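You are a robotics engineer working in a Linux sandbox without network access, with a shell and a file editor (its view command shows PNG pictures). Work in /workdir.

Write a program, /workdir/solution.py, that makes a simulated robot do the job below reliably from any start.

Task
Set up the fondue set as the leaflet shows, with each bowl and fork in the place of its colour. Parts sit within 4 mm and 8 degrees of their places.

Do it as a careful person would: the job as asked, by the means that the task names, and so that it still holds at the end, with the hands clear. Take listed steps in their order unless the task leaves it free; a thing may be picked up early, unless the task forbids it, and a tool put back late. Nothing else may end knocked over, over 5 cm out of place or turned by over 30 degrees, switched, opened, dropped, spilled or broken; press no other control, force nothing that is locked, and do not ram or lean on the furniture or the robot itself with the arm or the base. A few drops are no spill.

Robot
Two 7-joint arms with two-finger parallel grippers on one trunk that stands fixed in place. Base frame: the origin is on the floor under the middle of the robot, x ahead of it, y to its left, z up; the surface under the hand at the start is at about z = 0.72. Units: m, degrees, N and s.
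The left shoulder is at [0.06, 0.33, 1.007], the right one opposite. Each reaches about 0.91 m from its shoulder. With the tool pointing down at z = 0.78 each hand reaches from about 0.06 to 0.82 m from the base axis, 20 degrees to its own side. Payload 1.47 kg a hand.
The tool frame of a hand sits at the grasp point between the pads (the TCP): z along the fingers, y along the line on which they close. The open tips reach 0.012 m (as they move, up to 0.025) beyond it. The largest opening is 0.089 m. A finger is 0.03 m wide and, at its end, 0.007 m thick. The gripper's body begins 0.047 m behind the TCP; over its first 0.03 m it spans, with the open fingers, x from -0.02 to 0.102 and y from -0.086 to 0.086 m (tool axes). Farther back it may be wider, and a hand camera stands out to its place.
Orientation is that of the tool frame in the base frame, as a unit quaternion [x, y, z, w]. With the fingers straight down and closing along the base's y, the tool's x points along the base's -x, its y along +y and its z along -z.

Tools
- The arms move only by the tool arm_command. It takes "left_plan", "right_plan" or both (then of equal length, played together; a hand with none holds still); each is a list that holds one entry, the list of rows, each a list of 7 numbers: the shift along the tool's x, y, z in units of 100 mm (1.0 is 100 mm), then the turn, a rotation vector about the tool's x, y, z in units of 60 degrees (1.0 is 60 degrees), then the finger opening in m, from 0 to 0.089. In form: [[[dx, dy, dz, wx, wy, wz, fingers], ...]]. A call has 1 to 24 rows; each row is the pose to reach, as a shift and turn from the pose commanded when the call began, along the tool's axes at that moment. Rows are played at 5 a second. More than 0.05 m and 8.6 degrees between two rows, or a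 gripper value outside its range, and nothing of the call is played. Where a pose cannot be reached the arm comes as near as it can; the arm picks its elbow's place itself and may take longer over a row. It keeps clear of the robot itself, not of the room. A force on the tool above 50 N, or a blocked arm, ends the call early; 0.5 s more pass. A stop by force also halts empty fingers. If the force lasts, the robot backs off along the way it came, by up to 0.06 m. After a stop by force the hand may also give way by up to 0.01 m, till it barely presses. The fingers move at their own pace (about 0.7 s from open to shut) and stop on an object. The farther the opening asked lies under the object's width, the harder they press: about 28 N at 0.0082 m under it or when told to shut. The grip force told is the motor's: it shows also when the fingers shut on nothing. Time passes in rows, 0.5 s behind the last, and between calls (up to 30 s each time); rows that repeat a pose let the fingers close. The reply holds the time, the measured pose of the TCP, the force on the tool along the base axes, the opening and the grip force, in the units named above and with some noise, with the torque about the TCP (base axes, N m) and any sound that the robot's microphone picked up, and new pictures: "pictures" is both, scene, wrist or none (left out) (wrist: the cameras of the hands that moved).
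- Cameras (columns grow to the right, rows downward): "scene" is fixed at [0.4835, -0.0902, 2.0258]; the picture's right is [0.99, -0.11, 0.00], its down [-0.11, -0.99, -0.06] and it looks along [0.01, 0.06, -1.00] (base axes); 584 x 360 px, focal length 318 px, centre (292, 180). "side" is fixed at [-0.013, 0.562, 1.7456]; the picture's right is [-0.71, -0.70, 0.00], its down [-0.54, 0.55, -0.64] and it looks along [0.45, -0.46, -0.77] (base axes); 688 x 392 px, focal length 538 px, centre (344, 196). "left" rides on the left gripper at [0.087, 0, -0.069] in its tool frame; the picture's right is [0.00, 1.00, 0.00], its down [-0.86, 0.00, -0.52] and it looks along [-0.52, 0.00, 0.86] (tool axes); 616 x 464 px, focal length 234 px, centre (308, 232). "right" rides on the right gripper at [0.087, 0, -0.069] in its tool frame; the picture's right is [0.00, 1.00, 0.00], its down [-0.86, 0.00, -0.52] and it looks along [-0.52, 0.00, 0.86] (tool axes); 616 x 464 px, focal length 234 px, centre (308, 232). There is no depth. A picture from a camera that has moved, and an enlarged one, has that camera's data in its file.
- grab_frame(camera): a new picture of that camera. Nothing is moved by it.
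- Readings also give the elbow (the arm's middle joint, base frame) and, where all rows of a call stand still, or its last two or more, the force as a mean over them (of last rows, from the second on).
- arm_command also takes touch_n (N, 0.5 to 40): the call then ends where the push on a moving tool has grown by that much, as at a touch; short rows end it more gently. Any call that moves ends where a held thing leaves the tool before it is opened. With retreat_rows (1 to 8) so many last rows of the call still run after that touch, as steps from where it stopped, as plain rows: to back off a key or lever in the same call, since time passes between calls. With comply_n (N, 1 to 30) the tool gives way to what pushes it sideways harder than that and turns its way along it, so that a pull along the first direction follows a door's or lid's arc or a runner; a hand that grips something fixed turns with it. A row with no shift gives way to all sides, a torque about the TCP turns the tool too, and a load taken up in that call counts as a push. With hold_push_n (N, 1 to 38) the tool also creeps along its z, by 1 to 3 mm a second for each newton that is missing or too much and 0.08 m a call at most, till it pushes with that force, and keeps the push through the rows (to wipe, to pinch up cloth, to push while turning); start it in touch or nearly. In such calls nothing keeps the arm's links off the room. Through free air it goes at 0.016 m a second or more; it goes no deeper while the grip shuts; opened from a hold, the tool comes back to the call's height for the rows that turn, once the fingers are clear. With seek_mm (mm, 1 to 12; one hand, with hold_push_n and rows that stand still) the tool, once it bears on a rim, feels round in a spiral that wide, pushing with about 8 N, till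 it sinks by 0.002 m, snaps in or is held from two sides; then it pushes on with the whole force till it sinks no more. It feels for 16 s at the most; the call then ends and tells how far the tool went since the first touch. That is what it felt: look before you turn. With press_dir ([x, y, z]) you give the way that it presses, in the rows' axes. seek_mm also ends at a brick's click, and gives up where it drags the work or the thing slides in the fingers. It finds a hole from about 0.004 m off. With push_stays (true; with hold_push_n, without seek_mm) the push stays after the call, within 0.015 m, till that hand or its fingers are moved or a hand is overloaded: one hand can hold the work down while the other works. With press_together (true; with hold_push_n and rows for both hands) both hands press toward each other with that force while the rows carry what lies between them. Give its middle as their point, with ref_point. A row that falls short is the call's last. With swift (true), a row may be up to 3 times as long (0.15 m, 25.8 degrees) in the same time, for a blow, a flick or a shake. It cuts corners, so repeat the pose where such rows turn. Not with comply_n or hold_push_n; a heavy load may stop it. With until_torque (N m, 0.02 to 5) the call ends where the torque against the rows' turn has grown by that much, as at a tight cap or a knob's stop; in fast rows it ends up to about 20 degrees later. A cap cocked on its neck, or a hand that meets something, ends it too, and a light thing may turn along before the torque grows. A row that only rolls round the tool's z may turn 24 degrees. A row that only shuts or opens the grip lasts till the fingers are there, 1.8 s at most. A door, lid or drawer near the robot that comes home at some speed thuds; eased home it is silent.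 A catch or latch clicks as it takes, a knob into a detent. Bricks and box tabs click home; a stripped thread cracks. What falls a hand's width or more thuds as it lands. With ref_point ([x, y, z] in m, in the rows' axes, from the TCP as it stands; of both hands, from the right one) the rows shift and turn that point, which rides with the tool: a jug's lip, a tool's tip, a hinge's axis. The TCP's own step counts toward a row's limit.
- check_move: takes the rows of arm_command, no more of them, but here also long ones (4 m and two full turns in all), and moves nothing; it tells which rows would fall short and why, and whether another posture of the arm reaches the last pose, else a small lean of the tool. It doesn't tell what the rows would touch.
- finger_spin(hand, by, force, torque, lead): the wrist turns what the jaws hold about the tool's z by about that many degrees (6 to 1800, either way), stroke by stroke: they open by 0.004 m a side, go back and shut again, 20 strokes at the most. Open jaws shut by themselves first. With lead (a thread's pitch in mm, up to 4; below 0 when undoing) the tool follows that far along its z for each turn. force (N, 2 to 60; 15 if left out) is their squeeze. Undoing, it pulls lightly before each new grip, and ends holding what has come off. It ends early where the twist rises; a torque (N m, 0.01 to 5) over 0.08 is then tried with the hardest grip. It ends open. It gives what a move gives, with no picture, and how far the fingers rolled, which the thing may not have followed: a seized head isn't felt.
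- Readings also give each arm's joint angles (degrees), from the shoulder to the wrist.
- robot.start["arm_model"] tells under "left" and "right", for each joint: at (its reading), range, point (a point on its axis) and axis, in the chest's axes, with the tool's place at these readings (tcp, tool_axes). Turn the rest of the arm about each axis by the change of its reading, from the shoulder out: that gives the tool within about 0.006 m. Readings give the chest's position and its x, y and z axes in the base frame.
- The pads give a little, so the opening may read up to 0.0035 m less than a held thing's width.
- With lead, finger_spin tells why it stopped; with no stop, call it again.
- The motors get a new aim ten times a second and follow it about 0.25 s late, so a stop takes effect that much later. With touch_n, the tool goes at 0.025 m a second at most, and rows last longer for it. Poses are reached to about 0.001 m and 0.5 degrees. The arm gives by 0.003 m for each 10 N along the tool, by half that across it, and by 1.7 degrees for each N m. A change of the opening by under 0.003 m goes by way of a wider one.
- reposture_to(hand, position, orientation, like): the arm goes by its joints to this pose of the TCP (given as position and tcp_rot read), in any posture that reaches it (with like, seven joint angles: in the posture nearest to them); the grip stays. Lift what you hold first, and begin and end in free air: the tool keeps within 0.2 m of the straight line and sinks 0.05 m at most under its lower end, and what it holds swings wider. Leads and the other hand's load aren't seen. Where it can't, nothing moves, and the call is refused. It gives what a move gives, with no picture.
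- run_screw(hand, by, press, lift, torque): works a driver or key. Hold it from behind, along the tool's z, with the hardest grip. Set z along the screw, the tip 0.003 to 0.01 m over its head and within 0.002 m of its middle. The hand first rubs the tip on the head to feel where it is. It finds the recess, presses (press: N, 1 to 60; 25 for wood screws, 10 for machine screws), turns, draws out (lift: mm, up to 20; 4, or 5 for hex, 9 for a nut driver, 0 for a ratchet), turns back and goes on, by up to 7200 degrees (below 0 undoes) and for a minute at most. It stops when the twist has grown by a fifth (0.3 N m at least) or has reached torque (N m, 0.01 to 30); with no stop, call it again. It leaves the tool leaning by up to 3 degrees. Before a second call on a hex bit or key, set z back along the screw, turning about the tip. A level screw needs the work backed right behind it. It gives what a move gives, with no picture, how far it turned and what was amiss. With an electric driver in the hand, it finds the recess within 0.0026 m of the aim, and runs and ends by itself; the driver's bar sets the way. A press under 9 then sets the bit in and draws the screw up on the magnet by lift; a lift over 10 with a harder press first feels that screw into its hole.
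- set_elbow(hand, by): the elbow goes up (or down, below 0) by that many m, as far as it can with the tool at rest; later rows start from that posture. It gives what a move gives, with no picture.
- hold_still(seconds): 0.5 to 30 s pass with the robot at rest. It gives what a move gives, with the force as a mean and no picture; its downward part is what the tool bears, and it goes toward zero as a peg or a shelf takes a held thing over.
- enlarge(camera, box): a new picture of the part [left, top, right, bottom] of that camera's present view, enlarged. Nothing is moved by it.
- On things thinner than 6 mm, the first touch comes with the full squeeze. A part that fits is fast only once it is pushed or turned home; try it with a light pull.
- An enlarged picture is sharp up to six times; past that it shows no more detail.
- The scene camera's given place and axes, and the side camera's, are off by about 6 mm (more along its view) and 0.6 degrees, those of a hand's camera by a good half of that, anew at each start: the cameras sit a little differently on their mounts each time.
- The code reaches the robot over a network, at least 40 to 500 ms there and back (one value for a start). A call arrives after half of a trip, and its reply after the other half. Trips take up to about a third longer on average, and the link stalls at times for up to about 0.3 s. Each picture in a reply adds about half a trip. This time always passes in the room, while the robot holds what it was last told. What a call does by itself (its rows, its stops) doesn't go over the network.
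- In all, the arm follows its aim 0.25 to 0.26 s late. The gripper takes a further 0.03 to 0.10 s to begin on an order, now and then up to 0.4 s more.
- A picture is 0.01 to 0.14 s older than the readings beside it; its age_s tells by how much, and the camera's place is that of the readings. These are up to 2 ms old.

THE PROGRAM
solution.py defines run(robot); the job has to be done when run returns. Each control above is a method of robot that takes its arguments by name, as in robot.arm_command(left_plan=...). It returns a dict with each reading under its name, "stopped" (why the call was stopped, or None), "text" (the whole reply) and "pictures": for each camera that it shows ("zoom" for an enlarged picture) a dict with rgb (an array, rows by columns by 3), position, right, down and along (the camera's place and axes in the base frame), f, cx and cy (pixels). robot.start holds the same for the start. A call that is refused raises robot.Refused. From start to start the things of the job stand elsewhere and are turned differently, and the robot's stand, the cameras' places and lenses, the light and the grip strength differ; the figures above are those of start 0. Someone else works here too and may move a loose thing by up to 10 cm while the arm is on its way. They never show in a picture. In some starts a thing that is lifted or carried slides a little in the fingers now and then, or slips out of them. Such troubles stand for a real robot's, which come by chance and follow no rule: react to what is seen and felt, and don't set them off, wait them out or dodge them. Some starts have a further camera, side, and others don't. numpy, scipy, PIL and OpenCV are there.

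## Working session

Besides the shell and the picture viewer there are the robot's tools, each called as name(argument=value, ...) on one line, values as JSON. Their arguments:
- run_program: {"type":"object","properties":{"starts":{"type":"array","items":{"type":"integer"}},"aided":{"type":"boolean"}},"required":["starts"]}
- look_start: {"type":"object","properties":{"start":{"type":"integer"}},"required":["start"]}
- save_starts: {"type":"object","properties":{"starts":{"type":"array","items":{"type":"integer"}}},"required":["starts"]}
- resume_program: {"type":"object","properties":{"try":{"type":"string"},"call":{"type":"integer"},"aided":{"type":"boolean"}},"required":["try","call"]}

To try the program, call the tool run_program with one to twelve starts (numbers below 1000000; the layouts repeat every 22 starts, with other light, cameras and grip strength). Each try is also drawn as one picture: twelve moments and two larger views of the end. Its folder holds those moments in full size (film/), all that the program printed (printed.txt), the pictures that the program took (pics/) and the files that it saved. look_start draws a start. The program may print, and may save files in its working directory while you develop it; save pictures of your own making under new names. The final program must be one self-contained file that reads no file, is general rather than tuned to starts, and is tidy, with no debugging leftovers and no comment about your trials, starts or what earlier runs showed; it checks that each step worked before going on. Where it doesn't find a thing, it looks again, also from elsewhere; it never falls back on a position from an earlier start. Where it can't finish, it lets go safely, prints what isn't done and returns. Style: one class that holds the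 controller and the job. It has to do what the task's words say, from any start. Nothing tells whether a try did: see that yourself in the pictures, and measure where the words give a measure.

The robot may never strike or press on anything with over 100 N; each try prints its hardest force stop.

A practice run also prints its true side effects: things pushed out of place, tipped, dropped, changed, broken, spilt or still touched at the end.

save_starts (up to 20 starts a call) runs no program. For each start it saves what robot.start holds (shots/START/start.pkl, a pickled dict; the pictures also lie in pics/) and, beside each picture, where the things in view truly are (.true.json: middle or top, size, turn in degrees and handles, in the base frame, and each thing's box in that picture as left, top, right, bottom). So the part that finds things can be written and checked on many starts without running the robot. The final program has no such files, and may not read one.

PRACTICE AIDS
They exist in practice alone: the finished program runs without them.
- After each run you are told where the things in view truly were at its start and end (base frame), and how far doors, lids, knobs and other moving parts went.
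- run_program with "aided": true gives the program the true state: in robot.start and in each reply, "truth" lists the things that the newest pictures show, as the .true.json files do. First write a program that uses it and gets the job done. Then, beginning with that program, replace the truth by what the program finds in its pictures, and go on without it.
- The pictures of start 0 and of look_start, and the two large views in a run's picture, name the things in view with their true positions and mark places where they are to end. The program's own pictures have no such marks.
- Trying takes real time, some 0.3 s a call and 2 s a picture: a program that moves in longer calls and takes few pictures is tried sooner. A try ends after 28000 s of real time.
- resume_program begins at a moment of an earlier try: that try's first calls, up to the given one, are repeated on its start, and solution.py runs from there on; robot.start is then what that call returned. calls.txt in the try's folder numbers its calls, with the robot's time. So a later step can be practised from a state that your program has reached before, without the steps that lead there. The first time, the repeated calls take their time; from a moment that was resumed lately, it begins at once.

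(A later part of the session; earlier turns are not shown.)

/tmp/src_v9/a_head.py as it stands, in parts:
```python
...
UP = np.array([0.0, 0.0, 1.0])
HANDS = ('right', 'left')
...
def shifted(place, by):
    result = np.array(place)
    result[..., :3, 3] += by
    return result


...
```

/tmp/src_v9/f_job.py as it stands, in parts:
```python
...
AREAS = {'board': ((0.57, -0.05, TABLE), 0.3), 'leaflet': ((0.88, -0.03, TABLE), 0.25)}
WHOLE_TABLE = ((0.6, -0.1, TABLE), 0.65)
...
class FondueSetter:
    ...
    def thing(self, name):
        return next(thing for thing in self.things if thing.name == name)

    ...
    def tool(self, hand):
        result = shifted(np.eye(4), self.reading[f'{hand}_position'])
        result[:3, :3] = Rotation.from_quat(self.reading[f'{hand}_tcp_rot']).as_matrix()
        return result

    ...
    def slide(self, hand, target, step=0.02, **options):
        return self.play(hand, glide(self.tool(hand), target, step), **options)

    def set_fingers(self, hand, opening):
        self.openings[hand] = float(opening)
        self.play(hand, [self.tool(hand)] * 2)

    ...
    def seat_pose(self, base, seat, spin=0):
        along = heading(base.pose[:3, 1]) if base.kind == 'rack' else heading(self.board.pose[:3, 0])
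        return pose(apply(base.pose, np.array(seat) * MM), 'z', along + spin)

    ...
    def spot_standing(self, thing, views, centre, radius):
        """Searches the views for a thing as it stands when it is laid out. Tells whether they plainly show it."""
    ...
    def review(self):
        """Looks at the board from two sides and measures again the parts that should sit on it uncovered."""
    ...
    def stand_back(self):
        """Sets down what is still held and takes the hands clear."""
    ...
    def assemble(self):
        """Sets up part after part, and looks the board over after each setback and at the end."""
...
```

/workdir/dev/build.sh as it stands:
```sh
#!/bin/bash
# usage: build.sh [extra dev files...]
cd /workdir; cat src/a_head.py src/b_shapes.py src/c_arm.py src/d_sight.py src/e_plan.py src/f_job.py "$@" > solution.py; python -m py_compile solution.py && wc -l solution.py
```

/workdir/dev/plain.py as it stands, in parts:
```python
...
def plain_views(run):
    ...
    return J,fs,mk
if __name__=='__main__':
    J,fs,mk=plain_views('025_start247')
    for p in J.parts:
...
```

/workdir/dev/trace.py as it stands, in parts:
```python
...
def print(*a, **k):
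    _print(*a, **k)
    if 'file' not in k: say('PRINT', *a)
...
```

View /tmp/m.png

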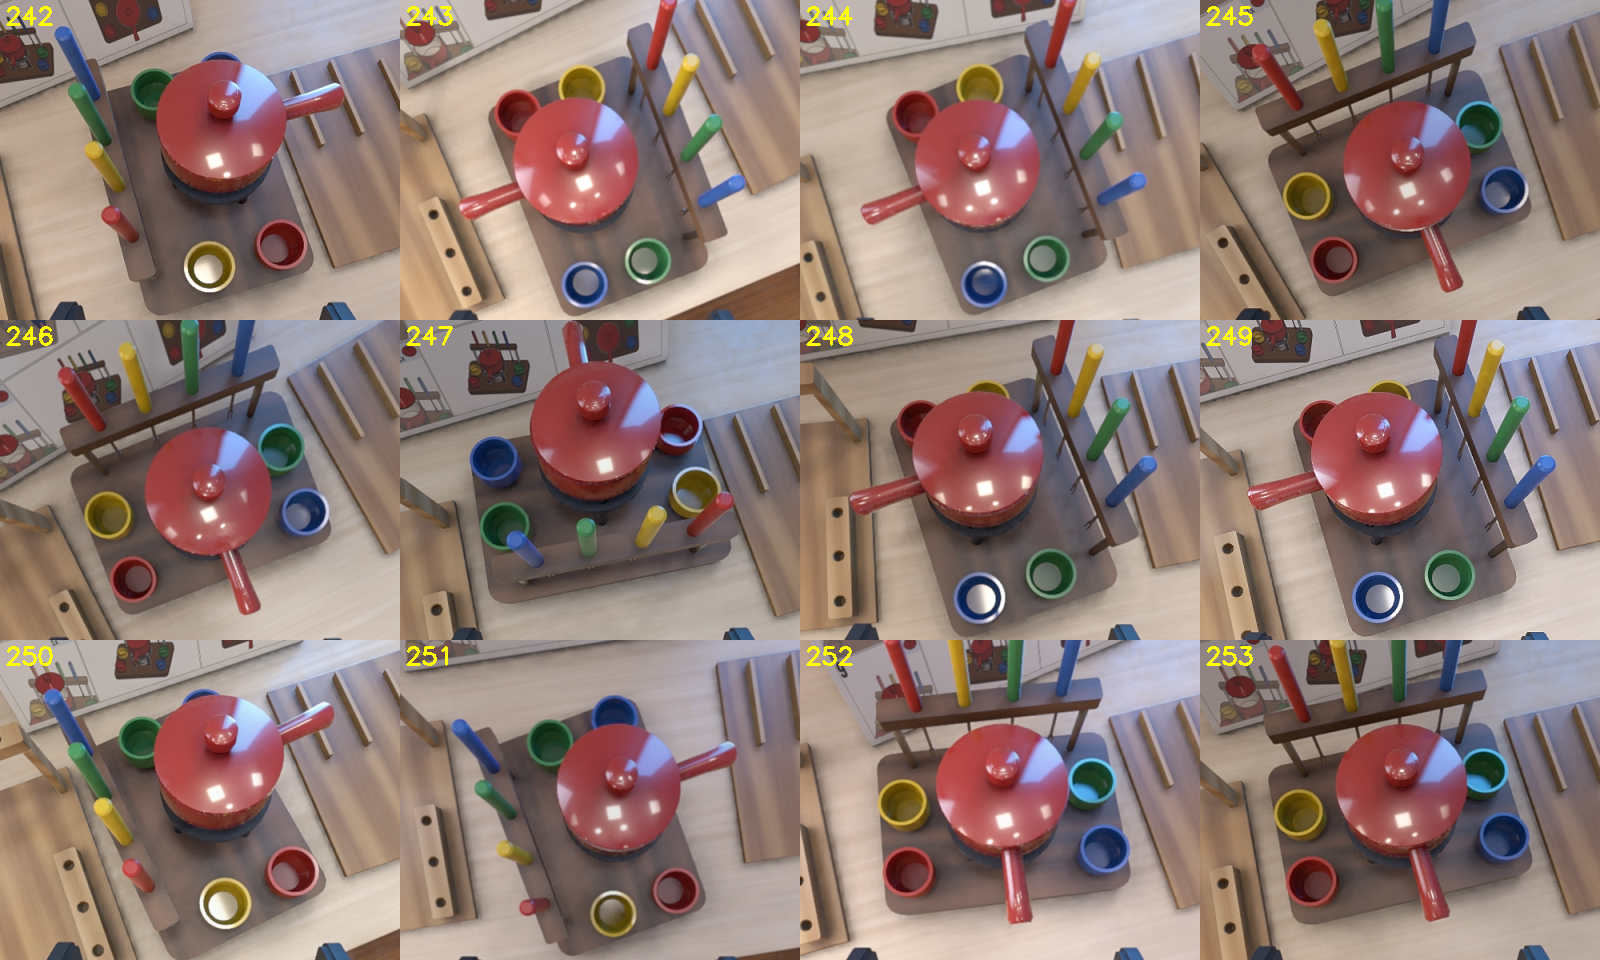

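```bash
cd /workdir; export OMP_NUM_THREADS=1 OPENBLAS_NUM_THREADS=1; cat > /tmp/mk247.py <<'EOF'
src=open('/workdir/dev/plain.py').read(); exec(src[:src.index("if __name__")])
J,fs,mk=plain_views('025_start247')
views=[mk(f,h) for f,h in zip(fs,['right']*4+['left']*3)]
for t in map(J.thing,('leaflet','rack')): assert J.spot_standing(t,views,*AREAS.get(t.kind,WHOLE_TABLE))
for p in J.parts: p.base=J.thing(p.carrier); p.pose=J.seat_pose(p.base,p.seat)
os.makedirs('/workdir/runs/999_start247/pics',exist_ok=True)
for h in HANDS: os.system(f'cp /workdir/runs/025_start247/pics/000_{h}.json /workdir/runs/999_start247/pics/')
pickle.dump(dict(views=[dict(call=1,hand='left'),dict(call=2,hand='right')],end=[(t.name,t.kind,t.colour,t.pose) for t in J.things],mounts=J.mounts),open('/workdir/runs/999_start247/trace.pkl','wb'))
EOF
python /tmp/mk247.py; cat > /tmp/body.py <<'EOF'
def body(J):
    J.set_fingers('right',0.04); J.slide('right',shifted(J.tool('right'),0.06*UP))
    J.review(); J.assemble(); J.stand_back(); print([p.name for p in J.parts if not p.done])
EOF
python dev/mkexp.py 999_start247 380 /tmp/body.py > /tmp/exp.py; rm -r runs/999_start247; dev/build.sh dev/trace.py /tmp/exp.py
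```

```text
1857 solution.py
```

resume_program(try="025_start247", call=380, aided=true)

```text
start 247: the program ran to its end; ended at 1022 s after 32 calls; force stops 0; side effects: none; picture: runs/027_start247/film.png
truly, at the start (base frame, m): fondue board middle [0.586, -0.036, 0.779], turned 85.0 degrees; stand leg middle [0.396, 0.188, 0.768], turned -92.0 degrees; stand leg middle [0.451, 0.185, 0.768], turned -92.0 degrees; stand leg middle [0.506, 0.183, 0.768], turned -92.0 degrees; candle cup middle [0.328, -0.519, 0.732], turned 111.0 degrees; tea light middle [0.485, -0.438, 0.736], turned -90.0 degrees; pot ring middle [0.597, -0.278, 0.744], turned -90.0 degrees; fondue pot middle [0.368, -0.3, 0.755], turned 0.0 degrees; fondue lid middle [0.638, -0.484, 0.749], turned 179.0 degrees; red dip bowl middle [0.775, 0.291, 0.741], turned 1.0 degrees; red fondue fork middle [0.623, 0.229, 0.824], turned -92.0 degrees; yellow dip bowl middle [0.566, 0.249, 0.749], turned 26.0 degrees; yellow fondue fork middle [0.627, 0.329, 0.824], turned -92.0 degrees; green dip bowl middle [0.494, 0.409, 0.741], turned 140.0 degrees; green fondue fork middle [0.621, 0.179, 0.824], turned -92.0 degrees; blue dip bowl middle [0.351, 0.255, 0.745], turned -1.0 degrees
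truly, at the end (base frame, m): fondue board middle [0.586, -0.036, 0.779], turned 85.0 degrees; stand leg middle [0.626, -0.08, 0.77], turned -93.0 degrees; stand leg middle [0.559, -0.034, 0.77], turned -91.0 degrees; candle cup middle [0.606, -0.038, 0.744], turned 110.0 degrees; tea light middle [0.606, -0.037, 0.756], turned -82.0 degrees; pot ring middle [0.606, -0.038, 0.804], turned -35.0 degrees; fondue pot middle [0.637, -0.041, 0.831], turned 85.0 degrees; fondue lid middle [0.606, -0.04, 0.875], turned -174.0 degrees; red dip bowl middle [0.639, -0.153, 0.753], turned -1.0 degrees; red fondue fork middle [0.496, -0.101, 0.83], turned -94.0 degrees; yellow dip bowl middle [0.555, -0.147, 0.753], turned 32.0 degrees; yellow fondue fork middle [0.499, -0.053, 0.83], turned -95.0 degrees; green dip bowl middle [0.573, 0.077, 0.753], turned 144.0 degrees; green fondue fork middle [0.503, -0.005, 0.83], turned -94.0 degrees; blue dip bowl middle [0.657, 0.071, 0.753], turned -88.0 degrees; blue fondue fork middle [0.507, 0.042, 0.83], turned -95.0 degrees
[]
```

```bash
cd /workdir; grep -v "bowl\|fork" runs/027_start247/log.txt | cut -c1-190 | head -50; dev/build.sh; rm -rf /tmp/src_v10; cp -r src /tmp/src_v10; cp solution.py /tmp/solution_v10.py; md5sum solution.py
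```

```text
[0 960s] seat cup board True
[0 960s] seat tea light cup True
[0 960s] seat leg board True
[0 960s] seat leg board True
[0 960s] seat leg board True
[0 960s] seat ring board True
[0 960s] seat pot ring True
[0 960s] seat lid pot True
[1 960s]    r n3  at [ 0.6051 -0.037   0.9063] [-69.4  10.   -0.2] miss [-0.2  0.1  0. ] 0.0 w 39.9 F [0.1, 0.1, -1.0] el 43  
[2 962s]    r n4  at [ 0.6039 -0.0372  0.9663] [-69.8  10.1  -0.1] miss [-1.2 -0.2  0. ] 0.4 w 39.9 F [0.5, -0.6, 0.6] el 39  
[3 963s]    r n14  at [0.4242 0.0102 0.9869] [-15.8  39.9  -0.3] miss [ 1.9 -0.2 -1.4] 0.3 w 88.9 F [-0.2, -0.4, -0.4] el 11  
[5 967s]    r n23  at [ 0.5493 -0.1611  1.0146] [74.  30.2 -0.1] miss [-1.   1.6 -0.1] 0.3 w 88.9 F [-0.8, -0.4, -0.2] el 12  
[6 972s] accept board OK 0.72 moved [ 0.2 -0.2  0. ] [ 0.5864 -0.0364  0.779 ] tilt 0.0 yaw 85.2 | err [ 0.4 -0.4 -0. ] true tilt 0 yaw 85.0
[6 972s] accept lid OK 0.76 moved [-0.  -2.1  3.7] [ 0.6063 -0.0401  0.8787] tilt 3.1 yaw 85.2 | err [ 0.3 -0.1  0.7] true tilt 3 yaw -174.0
[6 972s] PLAN lid right lean -0 width 26 cost 0.01 to ('pot', (0, 0, 52), 0) cpu 3
[7 972s]    r n10  at [ 0.5557 -0.0405  0.9762] [89.9 -3.2  0.1] miss [-0.6 -2.1  0.2] 0.3 w 39.5 F [-0.4, -1.0, 0.1] el 56  
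[9 977s]    r n4  at [ 0.6076 -0.0388  0.9564] [89.4 -3.1 -0. ] miss [ 1.3 -0.1  0.4] 0.2 w 39.5 F [-0.6, 0.0, -0.6] el 63  
[10 979s] accept lid OK 0.85 moved [-0.  -0.  -1.2] [ 0.6063 -0.0401  0.8775] tilt 2.9 yaw 85.5 | err [ 0.3 -0.1 -0.5] true tilt 3 yaw -174.0
[11 979s]    r n4 T4 at [ 0.6058 -0.0382  0.9348] [89.8 -2.8 -0.4] miss [ 0.3  0.6 -0.1] 0.4 w 39.5 F [0.8, -1.1, 0.3] el 65  
[12 982s]    r n5 T4 at [ 0.6052 -0.0392  0.9041] [89.9 -3.  -1.1] miss [-0.7 -0.4 -0.2] 0.3 w 39.5 F [0.5, 0.6, 0.0] el 70  
[13 984s]    r n3  at [ 0.6052 -0.0392  0.9043] [89.9 -3.  -1.1] miss [ 0.  -0.   0.2] 0.0 w 25.8 F [0.4, 0.6, -0.3] el 70  
[14 985s]    r n6 T20 at [ 0.6054 -0.0381  0.9487] [89.9 -3.  -1.1] miss [ 0.2  1.1 -0.6] 0.0 w 25.8 F [-0.1, 0.0, -2.3] el 59  
[15 988s]    r n3  at [ 0.6066 -0.0395  0.9349] [89.4  0.1 -0.1] miss [ 0.2 -1.1  0.1] 0.3 w 25.8 F [0.0, 0.7, -1.9] el 60  
[16 989s] accept lid OK 0.79 moved [ 0.1  0.8 -0.4] [ 0.6068 -0.0389  0.908 ] tilt 0.1 yaw 84.9 | err [-0.2  0.1 -0. ] true tilt 0 yaw -174.0
[16 989s] accept board OK 0.85 moved [-0.4 -0.9  0. ] [ 0.586  -0.0373  0.779 ] tilt 0.0 yaw 85.2 | err [-0.  -1.3 -0. ] true tilt 0 yaw 85.0
[17 989s]    r n3 T4 at [ 0.6051 -0.0391  0.9156] [89.8  0.1 -0.1] miss [-0.6  0.9 -0.6] 0.3 w 25.8 F [-0.3, -0.4, -2.0] el 68  
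[18 992s]    r n12 T4 at [ 0.6063 -0.0403  0.9018] [89.8 -0.2 -0.2] miss [ 0.6 -0.3  6.6] 0.2 w 25.8 F [0.0, -1.1, 0.7] el 65 STOP stopped in row 11 (right hand): the force on the tool chang
[18 994s] set_in True left -0.4
[19 994s]    r n3  at [ 0.6065 -0.0407  0.9018] [89.8 -0.2 -0.2] miss [ 0.2 -0.4  0. ] 0.0 w 39.7 F [0.4, -0.1, -0.2] el 65  
[20 996s]    r n6 T15 at [ 0.6059 -0.0409  0.9516] [89.8 -0.2 -0.2] miss [-0.3 -0.6  1.1] 0.0 w 39.7 F [-0.5, -0.9, 0.1] el 60  
[22 999s]    r n4  at [ 0.5561 -0.0399  0.9696] [89.8 -0.2 -0.2] miss [ 0.2  0.9 -1.9] 0.0 w 39.7 F [0.0, -0.3, 0.2] el 52  
[23 1000s] accept lid OK 0.84 moved [ 0.7 -1.  -0.2] [ 0.6067 -0.0399  0.8748] tilt 0.1 yaw 85.8 | err [ 0.7  0.1 -0.2] true tilt 0 yaw -174.0
[23 1000s] seat lid pot True
[23 1000s] DONE lid
[24 1000s]    r n23  at [0.422  0.0086 0.9877] [-15.9  40.2   0.1] miss [-0.1 -1.  -0.6] 0.2 w 88.9 F [0.4, 0.5, -0.9] el 6  
[26 1006s]    r n24  at [ 0.5486 -0.1627  1.0147] [73.9 29.9 -0. ] miss [-1.2  1.  -0. ] 0.2 w 88.9 F [0.5, 0.6, -0.3] el 236  
[27 1012s] accept board OK 0.75 moved [ 0.4  0.9 -0. ] [ 0.5864 -0.0364  0.779 ] tilt 0.0 yaw 85.3 | err [ 0.4 -0.4 -0. ] true tilt 0 yaw 85.0
[27 1012s] accept lid OK 0.78 moved [-0.3 -1.   0.1] [ 0.6068 -0.0399  0.8751] tilt 0.1 yaw 86.0 | err [0.8 0.1 0.1] true tilt 0 yaw -174.0
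[27 1012s] seat lid pot True
[28 1012s]    set_elbow 0.1 None el 236 -> 60 tool moved 0.6
[29 1016s]    r n22  at [ 0.3317 -0.5499  1.121 ] [-30.    0.   -0.1] miss [1.7 0.1 1. ] 0.1 w 88.9 F [-0.3, -0.3, 0.7] el 115  
[29 1022s] PRINT []
1755 solution.py
8898e70c14867a4be8dabd884a03e666  solution.py
```

run_program(starts=[254,255,256,257,258,259,260,261,262,263,267,269])

```text
start 254: the program ran to its end; ended at 914 s after 388 calls; force stops 0; side effects: none; picture: runs/028_start254/film.png
truly, at the start (base frame, m): fondue board middle [0.492, -0.031, 0.779], turned -87.0 degrees; stand leg middle [0.415, 0.195, 0.768], turned -90.0 degrees; stand leg middle [0.47, 0.195, 0.768], turned -90.0 degrees; stand leg middle [0.525, 0.195, 0.768], turned -90.0 degrees; candle cup middle [0.5, -0.527, 0.732], turned -90.0 degrees; tea light middle [0.706, -0.277, 0.728], turned -9.0 degrees; pot ring middle [0.597, -0.278, 0.744], turned -90.0 degrees; fondue pot middle [0.425, -0.342, 0.758], turned 44.0 degrees; fondue lid middle [0.636, -0.474, 0.75], turned 25.0 degrees; red dip bowl middle [0.327, 0.128, 0.741], turned 111.0 degrees; red fondue fork middle [0.64, 0.245, 0.824], turned -90.0 degrees; yellow dip bowl middle [0.804, 0.256, 0.741], turned 162.0 degrees; yellow fondue fork middle [0.64, 0.345, 0.824], turned -90.0 degrees; green dip bowl middle [0.542, 0.403, 0.745], turned 93.0 degrees; green fondue fork middle [0.64, 0.195, 0.824], turned -90.0 degrees; blue dip bowl middle [0.555, 0.296, 0.749], turned -52.0 degrees
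truly, at the end (base frame, m): fondue board middle [0.492, -0.031, 0.779], turned -87.0 degrees; stand leg middle [0.451, -0.074, 0.77], turned -87.0 degrees; stand leg middle [0.446, 0.007, 0.77], turned -86.0 degrees; stand leg middle [0.519, -0.03, 0.77], turned -117.0 degrees; candle cup middle [0.473, -0.032, 0.744], turned -82.0 degrees; tea light middle [0.473, -0.031, 0.756], turned -3.0 degrees; pot ring middle [0.473, -0.032, 0.804], turned -86.0 degrees; fondue pot middle [0.442, -0.033, 0.831], turned -87.0 degrees; fondue lid middle [0.475, -0.032, 0.875], turned 32.0 degrees; red dip bowl middle [0.424, 0.077, 0.753], turned 113.0 degrees; red fondue fork middle [0.573, 0.046, 0.83], turned -87.0 degrees; yellow dip bowl middle [0.508, 0.081, 0.753], turned -177.0 degrees; yellow fondue fork middle [0.576, -0.002, 0.83], turned -87.0 degrees; green dip bowl middle [0.521, -0.143, 0.753], turned 62.0 degrees; green fondue fork middle [0.579, -0.051, 0.83], turned -87.0 degrees; blue dip bowl middle [0.437, -0.147, 0.753], turned -46.0 degrees
Setback: the lid slipped out of the fingers.
The fondue set is set up.

start 255: the program ran to its end; ended at 1134 s after 485 calls; force stops 0; side effects: none; picture: runs/028_start255/film.png
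truly, at the start (base frame, m): fondue board middle [0.639, -0.12, 0.779], turned -94.0 degrees; stand leg middle [0.515, 0.095, 0.768], turned -90.0 degrees; stand leg middle [0.57, 0.095, 0.768], turned -90.0 degrees; stand leg middle [0.625, 0.095, 0.768], turned -90.0 degrees; candle cup middle [0.454, -0.247, 0.732], turned -5.0 degrees; tea light middle [0.542, -0.668, 0.728], turned 76.0 degrees; pot ring middle [0.697, -0.378, 0.744], turned -90.0 degrees; fondue pot middle [0.5, -0.52, 0.758], turned -93.0 degrees; fondue lid middle [0.731, -0.529, 0.757], turned -13.0 degrees; red dip bowl middle [0.509, 0.293, 0.746], turned 11.0 degrees; red fondue fork middle [0.74, 0.145, 0.824], turned -90.0 degrees; yellow dip bowl middle [0.453, -0.101, 0.741], turned -164.0 degrees; yellow fondue fork middle [0.74, 0.245, 0.824], turned -90.0 degrees; green dip bowl middle [0.415, 0.199, 0.741], turned 136.0 degrees; green fondue fork middle [0.74, 0.095, 0.824], turned -90.0 degrees; blue dip bowl middle [0.457, -0.017, 0.741], turned -95.0 degrees
truly, at the end (base frame, m): fondue board middle [0.639, -0.12, 0.779], turned -94.0 degrees; stand leg middle [0.593, -0.158, 0.77], turned -93.0 degrees; stand leg middle [0.598, -0.077, 0.77], turned -94.0 degrees; stand leg middle [0.666, -0.122, 0.77], turned -93.0 degrees; candle cup middle [0.619, -0.118, 0.744], turned 5.0 degrees; tea light middle [0.619, -0.117, 0.756], turned 59.0 degrees; pot ring middle [0.619, -0.119, 0.804], turned -93.0 degrees; fondue pot middle [0.588, -0.118, 0.831], turned -94.0 degrees; fondue lid middle [0.62, -0.119, 0.875], turned -17.0 degrees; red dip bowl middle [0.583, -0.005, 0.753], turned 11.0 degrees; red fondue fork middle [0.728, -0.053, 0.83], turned -93.0 degrees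; yellow dip bowl middle [0.668, -0.009, 0.753], turned -151.0 degrees; yellow fondue fork middle [0.725, -0.101, 0.83], turned -93.0 degrees; green dip bowl middle [0.653, -0.234, 0.753], turned 137.0 degrees; green fondue fork middle [0.722, -0.149, 0.83], turned -95.0 degrees; blue dip bowl middle [0.569, -0.227, 0.753], turned -96.0 degrees
The fondue set is set up.

start 256: the program ran to its end; ended at 914 s after 390 calls; force stops 0; side effects: none; picture: runs/028_start256/film.png
truly, at the start (base frame, m): fondue board middle [0.513, -0.004, 0.779], turned -174.0 degrees; stand leg middle [0.419, 0.201, 0.768], turned -90.0 degrees; stand leg middle [0.474, 0.201, 0.768], turned -90.0 degrees; stand leg middle [0.529, 0.201, 0.768], turned -90.0 degrees; candle cup middle [0.318, -0.487, 0.732], turned 85.0 degrees; tea light middle [0.424, -0.539, 0.728], turned 145.0 degrees; pot ring middle [0.603, -0.254, 0.744], turned -87.0 degrees; fondue pot middle [0.445, -0.285, 0.758], turned 162.0 degrees; fondue lid middle [0.63, -0.411, 0.757], turned 55.0 degrees; red dip bowl middle [0.774, 0.294, 0.741], turned -43.0 degrees; red fondue fork middle [0.644, 0.252, 0.824], turned -90.0 degrees; yellow dip bowl middle [0.559, 0.288, 0.749], turned 156.0 degrees; yellow fondue fork middle [0.644, 0.352, 0.824], turned -90.0 degrees; green dip bowl middle [0.335, 0.172, 0.741], turned -176.0 degrees; green fondue fork middle [0.644, 0.202, 0.824], turned -90.0 degrees; blue dip bowl middle [0.443, 0.298, 0.749], turned 23.0 degrees
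truly, at the end (base frame, m): fondue board middle [0.513, -0.004, 0.779], turned -174.0 degrees; stand leg middle [0.467, 0.035, 0.77], turned -92.0 degrees; stand leg middle [0.515, -0.031, 0.77], turned -94.0 degrees; stand leg middle [0.548, 0.043, 0.77], turned -84.0 degrees; candle cup middle [0.51, 0.016, 0.744], turned 84.0 degrees; tea light middle [0.509, 0.016, 0.756], turned 141.0 degrees; pot ring middle [0.511, 0.016, 0.804], turned -54.0 degrees; fondue pot middle [0.508, 0.046, 0.831], turned -174.0 degrees; fondue lid middle [0.511, 0.015, 0.875], turned 51.0 degrees; red dip bowl middle [0.617, 0.07, 0.753], turned -38.0 degrees; red fondue fork middle [0.593, -0.081, 0.83], turned -174.0 degrees; yellow dip bowl middle [0.627, -0.014, 0.753], turned 142.0 degrees; yellow fondue fork middle [0.546, -0.086, 0.83], turned -173.0 degrees; green dip bowl middle [0.403, -0.037, 0.753], turned 179.0 degrees; green fondue fork middle [0.498, -0.091, 0.83], turned -174.0 degrees; blue dip bowl middle [0.395, 0.046, 0.753], turned -29.0 degrees
The fondue set is set up.

start 257: the program ran to its end; ended at 1117 s after 402 calls; force stops 0; side effects: none; picture: runs/028_start257/film.png
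truly, at the start (base frame, m): fondue board middle [0.525, -0.067, 0.779], turned 3.0 degrees; stand leg middle [0.395, 0.208, 0.768], turned -86.0 degrees; stand leg middle [0.45, 0.211, 0.768], turned -86.0 degrees; stand leg middle [0.505, 0.215, 0.768], turned -86.0 degrees; candle cup middle [0.329, -0.461, 0.732], turned -87.0 degrees; tea light middle [0.317, -0.364, 0.728], turned 75.0 degrees; pot ring middle [0.596, -0.285, 0.744], turned -77.0 degrees; fondue pot middle [0.465, -0.348, 0.758], turned 13.0 degrees; fondue lid middle [0.626, -0.47, 0.752], turned 98.0 degrees; red dip bowl middle [0.798, 0.352, 0.741], turned 51.0 degrees; red fondue fork middle [0.616, 0.272, 0.824], turned -86.0 degrees; yellow dip bowl middle [0.369, 0.1, 0.741], turned -18.0 degrees; yellow fondue fork middle [0.61, 0.372, 0.824], turned -86.0 degrees; green dip bowl middle [0.544, 0.312, 0.749], turned -109.0 degrees; green fondue fork middle [0.619, 0.222, 0.824], turned -86.0 degrees; blue dip bowl middle [0.392, 0.368, 0.749], turned 13.0 degrees
truly, at the end (base frame, m): fondue board middle [0.524, -0.067, 0.779], turned 3.0 degrees; stand leg middle [0.567, -0.109, 0.77], turned -87.0 degrees; stand leg middle [0.486, -0.113, 0.77], turned -82.0 degrees; stand leg middle [0.523, -0.04, 0.77], turned -87.0 degrees; candle cup middle [0.525, -0.087, 0.744], turned -87.0 degrees; tea light middle [0.525, -0.087, 0.756], turned 70.0 degrees; pot ring middle [0.526, -0.087, 0.804], turned -118.0 degrees; fondue pot middle [0.529, -0.118, 0.831], turned 3.0 degrees; fondue lid middle [0.526, -0.087, 0.875], turned 101.0 degrees; red dip bowl middle [0.415, -0.135, 0.753], turned 54.0 degrees; red fondue fork middle [0.448, 0.014, 0.83], turned 3.0 degrees; yellow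 dip bowl middle [0.412, -0.05, 0.753], turned 3.0 degrees; yellow fondue fork middle [0.496, 0.016, 0.83], turned 2.0 degrees; green dip bowl middle [0.635, -0.04, 0.753], turned -85.0 degrees; green fondue fork middle [0.544, 0.019, 0.83], turned 5.0 degrees; blue dip bowl middle [0.639, -0.124, 0.753], turned 37.0 degrees
The fondue set is set up.

start 258: the program ran to its end; ended at 950 s after 393 calls; force stops 0; side effects: none; picture: runs/028_start258/film.png
truly, at the start (base frame, m): fondue board middle [0.676, -0.132, 0.779], turned 95.0 degrees; stand leg middle [0.515, 0.095, 0.768], turned -90.0 degrees; stand leg middle [0.57, 0.095, 0.768], turned -90.0 degrees; stand leg middle [0.625, 0.095, 0.768], turned -90.0 degrees; candle cup middle [0.496, -0.144, 0.732], turned 43.0 degrees; tea light middle [0.413, -0.381, 0.728], turned 105.0 degrees; pot ring middle [0.692, -0.384, 0.744], turned -85.0 degrees; fondue pot middle [0.55, -0.483, 0.758], turned 176.0 degrees; fondue lid middle [0.753, -0.578, 0.75], turned 32.0 degrees; red dip bowl middle [0.492, 0.309, 0.741], turned -132.0 degrees; red fondue fork middle [0.74, 0.145, 0.824], turned -90.0 degrees; yellow dip bowl middle [0.851, 0.264, 0.741], turned -99.0 degrees; yellow fondue fork middle [0.74, 0.245, 0.824], turned -90.0 degrees; green dip bowl middle [0.648, 0.251, 0.749], turned -94.0 degrees; green fondue fork middle [0.74, 0.095, 0.824], turned -90.0 degrees; blue dip bowl middle [0.408, 0.149, 0.741], turned 123.0 degrees
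truly, at the end (base frame, m): fondue board middle [0.676, -0.132, 0.779], turned 95.0 degrees; stand leg middle [0.716, -0.088, 0.77], turned -85.0 degrees; stand leg middle [0.723, -0.169, 0.77], turned -85.0 degrees; stand leg middle [0.649, -0.134, 0.77], turned -95.0 degrees; candle cup middle [0.697, -0.13, 0.744], turned 50.0 degrees; tea light middle [0.697, -0.13, 0.756], turned 88.0 degrees; pot ring middle [0.696, -0.13, 0.804], turned -25.0 degrees; fondue pot middle [0.727, -0.127, 0.831], turned 95.0 degrees; fondue lid middle [0.696, -0.13, 0.875], turned 28.0 degrees; red dip bowl middle [0.748, -0.239, 0.753], turned -124.0 degrees; red fondue fork middle [0.598, -0.211, 0.83], turned -88.0 degrees; yellow dip bowl middle [0.664, -0.246, 0.753], turned -165.0 degrees; yellow fondue fork middle [0.594, -0.162, 0.83], turned -85.0 degrees; green dip bowl middle [0.646, -0.022, 0.753], turned -117.0 degrees; green fondue fork middle [0.59, -0.115, 0.83], turned -86.0 degrees; blue dip bowl middle [0.73, -0.015, 0.753], turned 178.0 degrees
The fondue set is set up.

start 259: the program ran to its end; ended at 971 s after 374 calls; force stops 0; side effects: none; picture: runs/028_start259/film.png
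truly, at the start (base frame, m): fondue board middle [0.623, -0.014, 0.779], turned -94.0 degrees; stand leg middle [0.515, 0.195, 0.768], turned -90.0 degrees; stand leg middle [0.57, 0.195, 0.768], turned -90.0 degrees; stand leg middle [0.625, 0.195, 0.768], turned -90.0 degrees; candle cup middle [0.451, -0.055, 0.732], turned 60.0 degrees; tea light middle [0.87, -0.334, 0.728], turned 2.0 degrees; pot ring middle [0.667, -0.297, 0.744], turned -82.0 degrees; fondue pot middle [0.511, -0.452, 0.758], turned -54.0 degrees; fondue lid middle [0.76, -0.48, 0.749], turned 84.0 degrees; red dip bowl middle [0.595, 0.418, 0.741], turned 75.0 degrees; red fondue fork middle [0.74, 0.245, 0.824], turned -90.0 degrees; yellow dip bowl middle [0.426, 0.13, 0.741], turned -87.0 degrees; yellow fondue fork middle [0.74, 0.345, 0.824], turned -90.0 degrees; green dip bowl middle [0.618, 0.286, 0.749], turned -143.0 degrees; green fondue fork middle [0.74, 0.195, 0.824], turned -90.0 degrees; blue dip bowl middle [0.842, 0.38, 0.741], turned 67.0 degrees
truly, at the end (base frame, m): fondue board middle [0.622, -0.014, 0.779], turned -93.0 degrees; stand leg middle [0.649, -0.016, 0.77], turned -93.0 degrees; stand leg middle [0.581, 0.029, 0.77], turned -83.0 degrees; stand leg middle [0.576, -0.053, 0.77], turned -95.0 degrees; candle cup middle [0.602, -0.014, 0.744], turned 52.0 degrees; tea light middle [0.602, -0.015, 0.756], turned -2.0 degrees; pot ring middle [0.602, -0.013, 0.804], turned -93.0 degrees; fondue pot middle [0.569, -0.013, 0.831], turned -93.0 degrees; fondue lid middle [0.6, -0.013, 0.875], turned 80.0 degrees; red dip bowl middle [0.567, 0.102, 0.753], turned 71.0 degrees; red fondue fork middle [0.711, 0.052, 0.83], turned -94.0 degrees; yellow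 dip bowl middle [0.65, 0.096, 0.753], turned -137.0 degrees; yellow fondue fork middle [0.708, 0.005, 0.83], turned -94.0 degrees; green dip bowl middle [0.637, -0.127, 0.753], turned -108.0 degrees; green fondue fork middle [0.706, -0.043, 0.83], turned -96.0 degrees; blue dip bowl middle [0.554, -0.122, 0.753], turned 75.0 degrees
The fondue set is set up.

start 260: the program ran to its end; ended at 941 s after 391 calls; force stops 0; side effects: none; picture: runs/028_start260/film.png
truly, at the start (base frame, m): fondue board middle [0.504, 0.025, 0.779], turned -82.0 degrees; stand leg middle [0.365, 0.245, 0.768], turned -90.0 degrees; stand leg middle [0.42, 0.245, 0.768], turned -90.0 degrees; stand leg middle [0.475, 0.245, 0.768], turned -90.0 degrees; candle cup middle [0.296, -0.401, 0.732], turned 70.0 degrees; tea light middle [0.38, -0.487, 0.728], turned 36.0 degrees; pot ring middle [0.576, -0.245, 0.744], turned -91.0 degrees; fondue pot middle [0.32, -0.244, 0.75], turned 63.0 degrees; fondue lid middle [0.616, -0.424, 0.753], turned 103.0 degrees; red dip bowl middle [0.387, 0.449, 0.745], turned -73.0 degrees; red fondue fork middle [0.59, 0.295, 0.824], turned -90.0 degrees; yellow dip bowl middle [0.328, 0.037, 0.741], turned -74.0 degrees; yellow fondue fork middle [0.59, 0.395, 0.824], turned -90.0 degrees; green dip bowl middle [0.476, 0.463, 0.741], turned -77.0 degrees; green fondue fork middle [0.59, 0.245, 0.824], turned -90.0 degrees; blue dip bowl middle [0.771, 0.43, 0.741], turned -147.0 degrees
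truly, at the end (base frame, m): fondue board middle [0.504, 0.025, 0.779], turned -82.0 degrees; stand leg middle [0.455, 0.059, 0.77], turned -92.0 degrees; stand leg middle [0.466, -0.021, 0.77], turned -92.0 degrees; stand leg middle [0.531, 0.028, 0.77], turned -92.0 degrees; candle cup middle [0.484, 0.022, 0.744], turned 28.0 degrees; tea light middle [0.483, 0.022, 0.756], turned 51.0 degrees; pot ring middle [0.485, 0.022, 0.804], turned -82.0 degrees; fondue pot middle [0.454, 0.018, 0.831], turned -82.0 degrees; fondue lid middle [0.485, 0.021, 0.875], turned 100.0 degrees; red dip bowl middle [0.427, 0.126, 0.753], turned -75.0 degrees; red fondue fork middle [0.577, 0.109, 0.83], turned -82.0 degrees; yellow dip bowl middle [0.509, 0.138, 0.753], turned -93.0 degrees; yellow fondue fork middle [0.585, 0.061, 0.83], turned -82.0 degrees; green dip bowl middle [0.541, -0.083, 0.753], turned -120.0 degrees; green fondue fork middle [0.591, 0.014, 0.83], turned -81.0 degrees; blue dip bowl middle [0.458, -0.095, 0.753], turned -149.0 degrees
The fondue set is set up.

start 261: the program ran to its end; ended at 1242 s after 430 calls; force stops 0; side effects: none; picture: runs/028_start261/film.png
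truly, at the start (base frame, m): fondue board middle [0.53, -0.028, 0.779], turned -88.0 degrees; stand leg middle [0.415, 0.195, 0.768], turned -90.0 degrees; stand leg middle [0.47, 0.195, 0.768], turned -90.0 degrees; stand leg middle [0.525, 0.195, 0.768], turned -90.0 degrees; candle cup middle [0.373, -0.44, 0.737], turned -107.0 degrees; tea light middle [0.474, -0.247, 0.736], turned -115.0 degrees; pot ring middle [0.597, -0.278, 0.744], turned -90.0 degrees; fondue pot middle [0.373, -0.293, 0.756], turned 179.0 degrees; fondue lid middle [0.6, -0.478, 0.75], turned -163.0 degrees; red dip bowl middle [0.82, 0.199, 0.741], turned 102.0 degrees; red fondue fork middle [0.64, 0.245, 0.824], turned -90.0 degrees; yellow dip bowl middle [0.567, 0.256, 0.749], turned -84.0 degrees; yellow fondue fork middle [0.64, 0.345, 0.824], turned -90.0 degrees; green dip bowl middle [0.326, 0.329, 0.741], turned -102.0 degrees; green fondue fork middle [0.64, 0.195, 0.824], turned -90.0 degrees; blue dip bowl middle [0.338, 0.1, 0.741], turned 123.0 degrees
truly, at the end (base frame, m): fondue board middle [0.53, -0.028, 0.779], turned -88.0 degrees; stand leg middle [0.488, -0.07, 0.77], turned -88.0 degrees; stand leg middle [0.485, 0.011, 0.77], turned -86.0 degrees; stand leg middle [0.557, -0.027, 0.77], turned -98.0 degrees; candle cup middle [0.51, -0.029, 0.744], turned -169.0 degrees; tea light middle [0.509, -0.028, 0.756], turned -115.0 degrees; pot ring middle [0.511, -0.029, 0.804], turned -88.0 degrees; fondue pot middle [0.48, -0.03, 0.831], turned -89.0 degrees; fondue lid middle [0.512, -0.03, 0.875], turned -159.0 degrees; red dip bowl middle [0.464, 0.081, 0.753], turned 46.0 degrees; red fondue fork middle [0.613, 0.047, 0.83], turned -88.0 degrees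; yellow dip bowl middle [0.548, 0.084, 0.753], turned -140.0 degrees; yellow fondue fork middle [0.614, -0.001, 0.83], turned -88.0 degrees; green dip bowl middle [0.557, -0.139, 0.753], turned -100.0 degrees; green fondue fork middle [0.616, -0.049, 0.83], turned -88.0 degrees; blue dip bowl middle [0.474, -0.143, 0.753], turned 125.0 degrees
The fondue set is set up.

start 262: the program ran to its end; ended at 1275 s after 454 calls; force stops 0; side effects: none; picture: runs/028_start262/film.png
truly, at the start (base frame, m): fondue board middle [0.553, -0.02, 0.779], turned -96.0 degrees; stand leg middle [0.415, 0.195, 0.768], turned -90.0 degrees; stand leg middle [0.47, 0.195, 0.768], turned -90.0 degrees; stand leg middle [0.525, 0.195, 0.768], turned -90.0 degrees; candle cup middle [0.45, -0.534, 0.732], turned -117.0 degrees; tea light middle [0.376, -0.475, 0.728], turned 177.0 degrees; pot ring middle [0.592, -0.267, 0.744], turned -91.0 degrees; fondue pot middle [0.449, -0.297, 0.758], turned -1.0 degrees; fondue lid middle [0.62, -0.461, 0.751], turned -35.0 degrees; red dip bowl middle [0.836, 0.266, 0.741], turned 117.0 degrees; red fondue fork middle [0.64, 0.245, 0.824], turned -90.0 degrees; yellow dip bowl middle [0.334, 0.155, 0.741], turned -140.0 degrees; yellow fondue fork middle [0.64, 0.345, 0.824], turned -90.0 degrees; green dip bowl middle [0.554, 0.256, 0.749], turned -111.0 degrees; green fondue fork middle [0.64, 0.195, 0.824], turned -90.0 degrees; blue dip bowl middle [0.344, 0.049, 0.741], turned 123.0 degrees
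truly, at the end (base frame, m): fondue board middle [0.553, -0.02, 0.779], turned -96.0 degrees; stand leg middle [0.505, -0.055, 0.77], turned -86.0 degrees; stand leg middle [0.514, 0.025, 0.77], turned -86.0 degrees; stand leg middle [0.58, -0.023, 0.77], turned -96.0 degrees; candle cup middle [0.533, -0.018, 0.744], turned -128.0 degrees; tea light middle [0.533, -0.018, 0.756], turned -152.0 degrees; pot ring middle [0.534, -0.017, 0.804], turned -96.0 degrees; fondue pot middle [0.503, -0.015, 0.831], turned -94.0 degrees; fondue lid middle [0.535, -0.018, 0.875], turned -30.0 degrees; red dip bowl middle [0.503, 0.099, 0.753], turned 61.0 degrees; red fondue fork middle [0.645, 0.043, 0.83], turned -97.0 degrees; yellow dip bowl middle [0.586, 0.089, 0.753], turned 147.0 degrees; yellow fondue fork middle [0.561, 0.165, 0.737], turned -74.0 degrees; green dip bowl middle [0.563, -0.134, 0.753], turned -134.0 degrees; green fondue fork middle [0.634, -0.052, 0.83], turned -96.0 degrees; blue dip bowl middle [0.48, -0.124, 0.753], turned 127.0 degrees
Setback: the grip on the green bowl missed.
Setback: the green bowl is not where it was.
Setback: the yellow fork slipped out of the fingers.
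Setback: no hand can bring the yellow fork to its place.
Setback: no hand can bring the yellow fork to its place.
Setback: no hand can bring the yellow fork to its place.
Setback: no hand can bring the yellow fork to its place.
Setback: no hand can bring the yellow fork to its place.
Setback: no hand can bring the yellow fork to its place.
Setback: no hand can bring the yellow fork to its place.
Setback: no hand can bring the yellow fork to its place.
Not done: yellow fork.

start 263: the program ran to its end; ended at 957 s after 384 calls; force stops 0; side effects: none; picture: runs/028_start263/film.png
truly, at the start (base frame, m): fondue board middle [0.533, 0.028, 0.779], turned -94.0 degrees; stand leg middle [0.376, 0.247, 0.768], turned -89.0 degrees; stand leg middle [0.431, 0.248, 0.768], turned -89.0 degrees; stand leg middle [0.486, 0.249, 0.768], turned -89.0 degrees; candle cup middle [0.291, -0.385, 0.732], turned 58.0 degrees; tea light middle [0.447, -0.451, 0.728], turned 5.0 degrees; pot ring middle [0.547, -0.228, 0.744], turned -90.0 degrees; fondue pot middle [0.281, -0.153, 0.75], turned -27.0 degrees; fondue lid middle [0.568, -0.428, 0.75], turned -79.0 degrees; red dip bowl middle [0.387, 0.451, 0.745], turned 110.0 degrees; red fondue fork middle [0.6, 0.301, 0.824], turned -89.0 degrees; yellow dip bowl middle [0.543, 0.409, 0.749], turned 168.0 degrees; yellow fondue fork middle [0.599, 0.401, 0.824], turned -89.0 degrees; green dip bowl middle [0.31, 0.02, 0.741], turned 139.0 degrees; green fondue fork middle [0.601, 0.251, 0.824], turned -89.0 degrees; blue dip bowl middle [0.807, 0.306, 0.741], turned 140.0 degrees
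truly, at the end (base frame, m): fondue board middle [0.532, 0.028, 0.779], turned -93.0 degrees; stand leg middle [0.491, 0.072, 0.77], turned -93.0 degrees; stand leg middle [0.486, -0.01, 0.77], turned -93.0 degrees; stand leg middle [0.559, 0.027, 0.77], turned -102.0 degrees; candle cup middle [0.511, 0.029, 0.744], turned 3.0 degrees; tea light middle [0.511, 0.029, 0.756], turned 8.0 degrees; pot ring middle [0.512, 0.03, 0.804], turned -94.0 degrees; fondue pot middle [0.48, 0.033, 0.831], turned -94.0 degrees; fondue lid middle [0.511, 0.029, 0.875], turned -83.0 degrees; red dip bowl middle [0.476, 0.144, 0.753], turned 105.0 degrees; red fondue fork middle [0.621, 0.095, 0.83], turned -94.0 degrees; yellow dip bowl middle [0.561, 0.138, 0.753], turned 138.0 degrees; yellow fondue fork middle [0.618, 0.047, 0.83], turned -94.0 degrees; green dip bowl middle [0.547, -0.086, 0.753], turned 134.0 degrees; green fondue fork middle [0.615, -0.001, 0.83], turned -93.0 degrees; blue dip bowl middle [0.463, -0.081, 0.753], turned -174.0 degrees
The fondue set is set up.

start 267: the program ran to its end; ended at 1466 s after 562 calls; force stops 0; side effects: none; picture: runs/028_start267/film.png
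truly, at the start (base frame, m): fondue board middle [0.645, -0.08, 0.779], turned -90.0 degrees; stand leg middle [0.553, 0.148, 0.768], turned -82.0 degrees; stand leg middle [0.607, 0.156, 0.768], turned -82.0 degrees; stand leg middle [0.661, 0.164, 0.768], turned -82.0 degrees; candle cup middle [0.43, -0.539, 0.732], turned 22.0 degrees; tea light middle [0.789, -0.227, 0.728], turned -98.0 degrees; pot ring middle [0.699, -0.341, 0.744], turned -93.0 degrees; fondue pot middle [0.429, -0.125, 0.75], turned -145.0 degrees; fondue lid middle [0.461, -0.33, 0.746], turned 148.0 degrees; red dip bowl middle [0.446, 0.289, 0.741], turned 29.0 degrees; red fondue fork middle [0.768, 0.229, 0.824], turned -82.0 degrees; yellow dip bowl middle [0.439, 0.092, 0.741], turned 86.0 degrees; yellow fondue fork middle [0.755, 0.328, 0.824], turned -82.0 degrees; green dip bowl middle [0.618, 0.332, 0.749], turned 91.0 degrees; green fondue fork middle [0.775, 0.18, 0.824], turned -82.0 degrees; blue dip bowl middle [0.645, 0.259, 0.749], turned 85.0 degrees
truly, at the end (base frame, m): fondue board middle [0.644, -0.081, 0.779], turned -90.0 degrees; stand leg middle [0.601, -0.04, 0.77], turned -80.0 degrees; stand leg middle [0.601, -0.122, 0.77], turned -80.0 degrees; stand leg middle [0.672, -0.081, 0.77], turned -121.0 degrees; candle cup middle [0.624, -0.082, 0.744], turned 25.0 degrees; tea light middle [0.624, -0.082, 0.756], turned -58.0 degrees; pot ring middle [0.625, -0.081, 0.804], turned -90.0 degrees; fondue pot middle [0.594, -0.08, 0.831], turned -90.0 degrees; fondue lid middle [0.626, -0.08, 0.875], turned 118.0 degrees; red dip bowl middle [0.582, 0.03, 0.753], turned 29.0 degrees; red fondue fork middle [0.768, 0.23, 0.824], turned -82.0 degrees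; yellow dip bowl middle [0.667, 0.03, 0.753], turned 44.0 degrees; yellow fondue fork middle [0.73, -0.057, 0.83], turned -89.0 degrees; green dip bowl middle [0.667, -0.194, 0.753], turned 111.0 degrees; green fondue fork middle [0.73, -0.105, 0.83], turned -90.0 degrees; blue dip bowl middle [0.583, -0.194, 0.753], turned 86.0 degrees
Setback: the red fork is not where it was.
Setback: the red fork is not where it was.
Setback: the red fork is not where it was.
Setback: the red fork is not where it was.
Setback: the red fork is not where it was.
Setback: the red fork is not where it was.
Setback: the red fork is not where it was.
Setback: the red fork is not where it was.
Setback: the pot is not where it was.
Not done: red fork.

start 269: the program ran to its end; ended at 1008 s after 383 calls; force stops 0; side effects: none; picture: runs/028_start269/film.png
truly, at the start (base frame, m): fondue board middle [0.586, -0.036, 0.779], turned 85.0 degrees; stand leg middle [0.396, 0.188, 0.768], turned -92.0 degrees; stand leg middle [0.451, 0.185, 0.768], turned -92.0 degrees; stand leg middle [0.506, 0.183, 0.768], turned -92.0 degrees; candle cup middle [0.328, -0.519, 0.732], turned 111.0 degrees; tea light middle [0.485, -0.438, 0.736], turned -90.0 degrees; pot ring middle [0.597, -0.278, 0.744], turned -90.0 degrees; fondue pot middle [0.368, -0.3, 0.755], turned 0.0 degrees; fondue lid middle [0.638, -0.484, 0.749], turned 179.0 degrees; red dip bowl middle [0.775, 0.291, 0.741], turned 1.0 degrees; red fondue fork middle [0.623, 0.229, 0.824], turned -92.0 degrees; yellow dip bowl middle [0.566, 0.249, 0.749], turned 26.0 degrees; yellow fondue fork middle [0.627, 0.329, 0.824], turned -92.0 degrees; green dip bowl middle [0.494, 0.409, 0.741],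 turned 140.0 degrees; green fondue fork middle [0.621, 0.179, 0.824], turned -92.0 degrees; blue dip bowl middle [0.351, 0.255, 0.745], turned -1.0 degrees
truly, at the end (base frame, m): fondue board middle [0.586, -0.037, 0.779], turned 85.0 degrees; stand leg middle [0.632, 0.001, 0.77], turned -95.0 degrees; stand leg middle [0.626, -0.081, 0.77], turned -95.0 degrees; stand leg middle [0.559, -0.034, 0.77], turned -93.0 degrees; candle cup middle [0.606, -0.038, 0.744], turned 108.0 degrees; tea light middle [0.607, -0.038, 0.756], turned -93.0 degrees; pot ring middle [0.606, -0.039, 0.804], turned -35.0 degrees; fondue pot middle [0.638, -0.042, 0.831], turned 86.0 degrees; fondue lid middle [0.606, -0.04, 0.875], turned -174.0 degrees; red dip bowl middle [0.638, -0.153, 0.753], turned -1.0 degrees; red fondue fork middle [0.495, -0.102, 0.83], turned -94.0 degrees; yellow dip bowl middle [0.554, -0.147, 0.753], turned 30.0 degrees; yellow fondue fork middle [0.499, -0.054, 0.83], turned -90.0 degrees; green dip bowl middle [0.572, 0.076, 0.753], turned 144.0 degrees; green fondue fork middle [0.503, -0.005, 0.83], turned -92.0 degrees; blue dip bowl middle [0.657, 0.069, 0.753], turned -85.0 degrees
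The fondue set is set up.
```

```bash
cd /workdir; python - <<'EOF'
import cv2,glob,os,numpy as np
d='runs/028_start267'; fs=sorted(glob.glob(d+'/pics/*_zoom.png'),key=lambda f:int(os.path.basename(f).split('_')[0])); print(len(fs))
out=[]
for k,f in list(enumerate(fs))[88:118]:
    im=cv2.resize(cv2.imread(f),(260,196),interpolation=cv2.INTER_AREA); cv2.putText(im,str(k),(5,20),0,0.6,(0,255,255),2); out.append(im)
cv2.imwrite('/tmp/m.png',np.vstack([np.hstack(out[i:i+6]) for i in range(0,len(out),6)]))
EOF
```

```text
175
```

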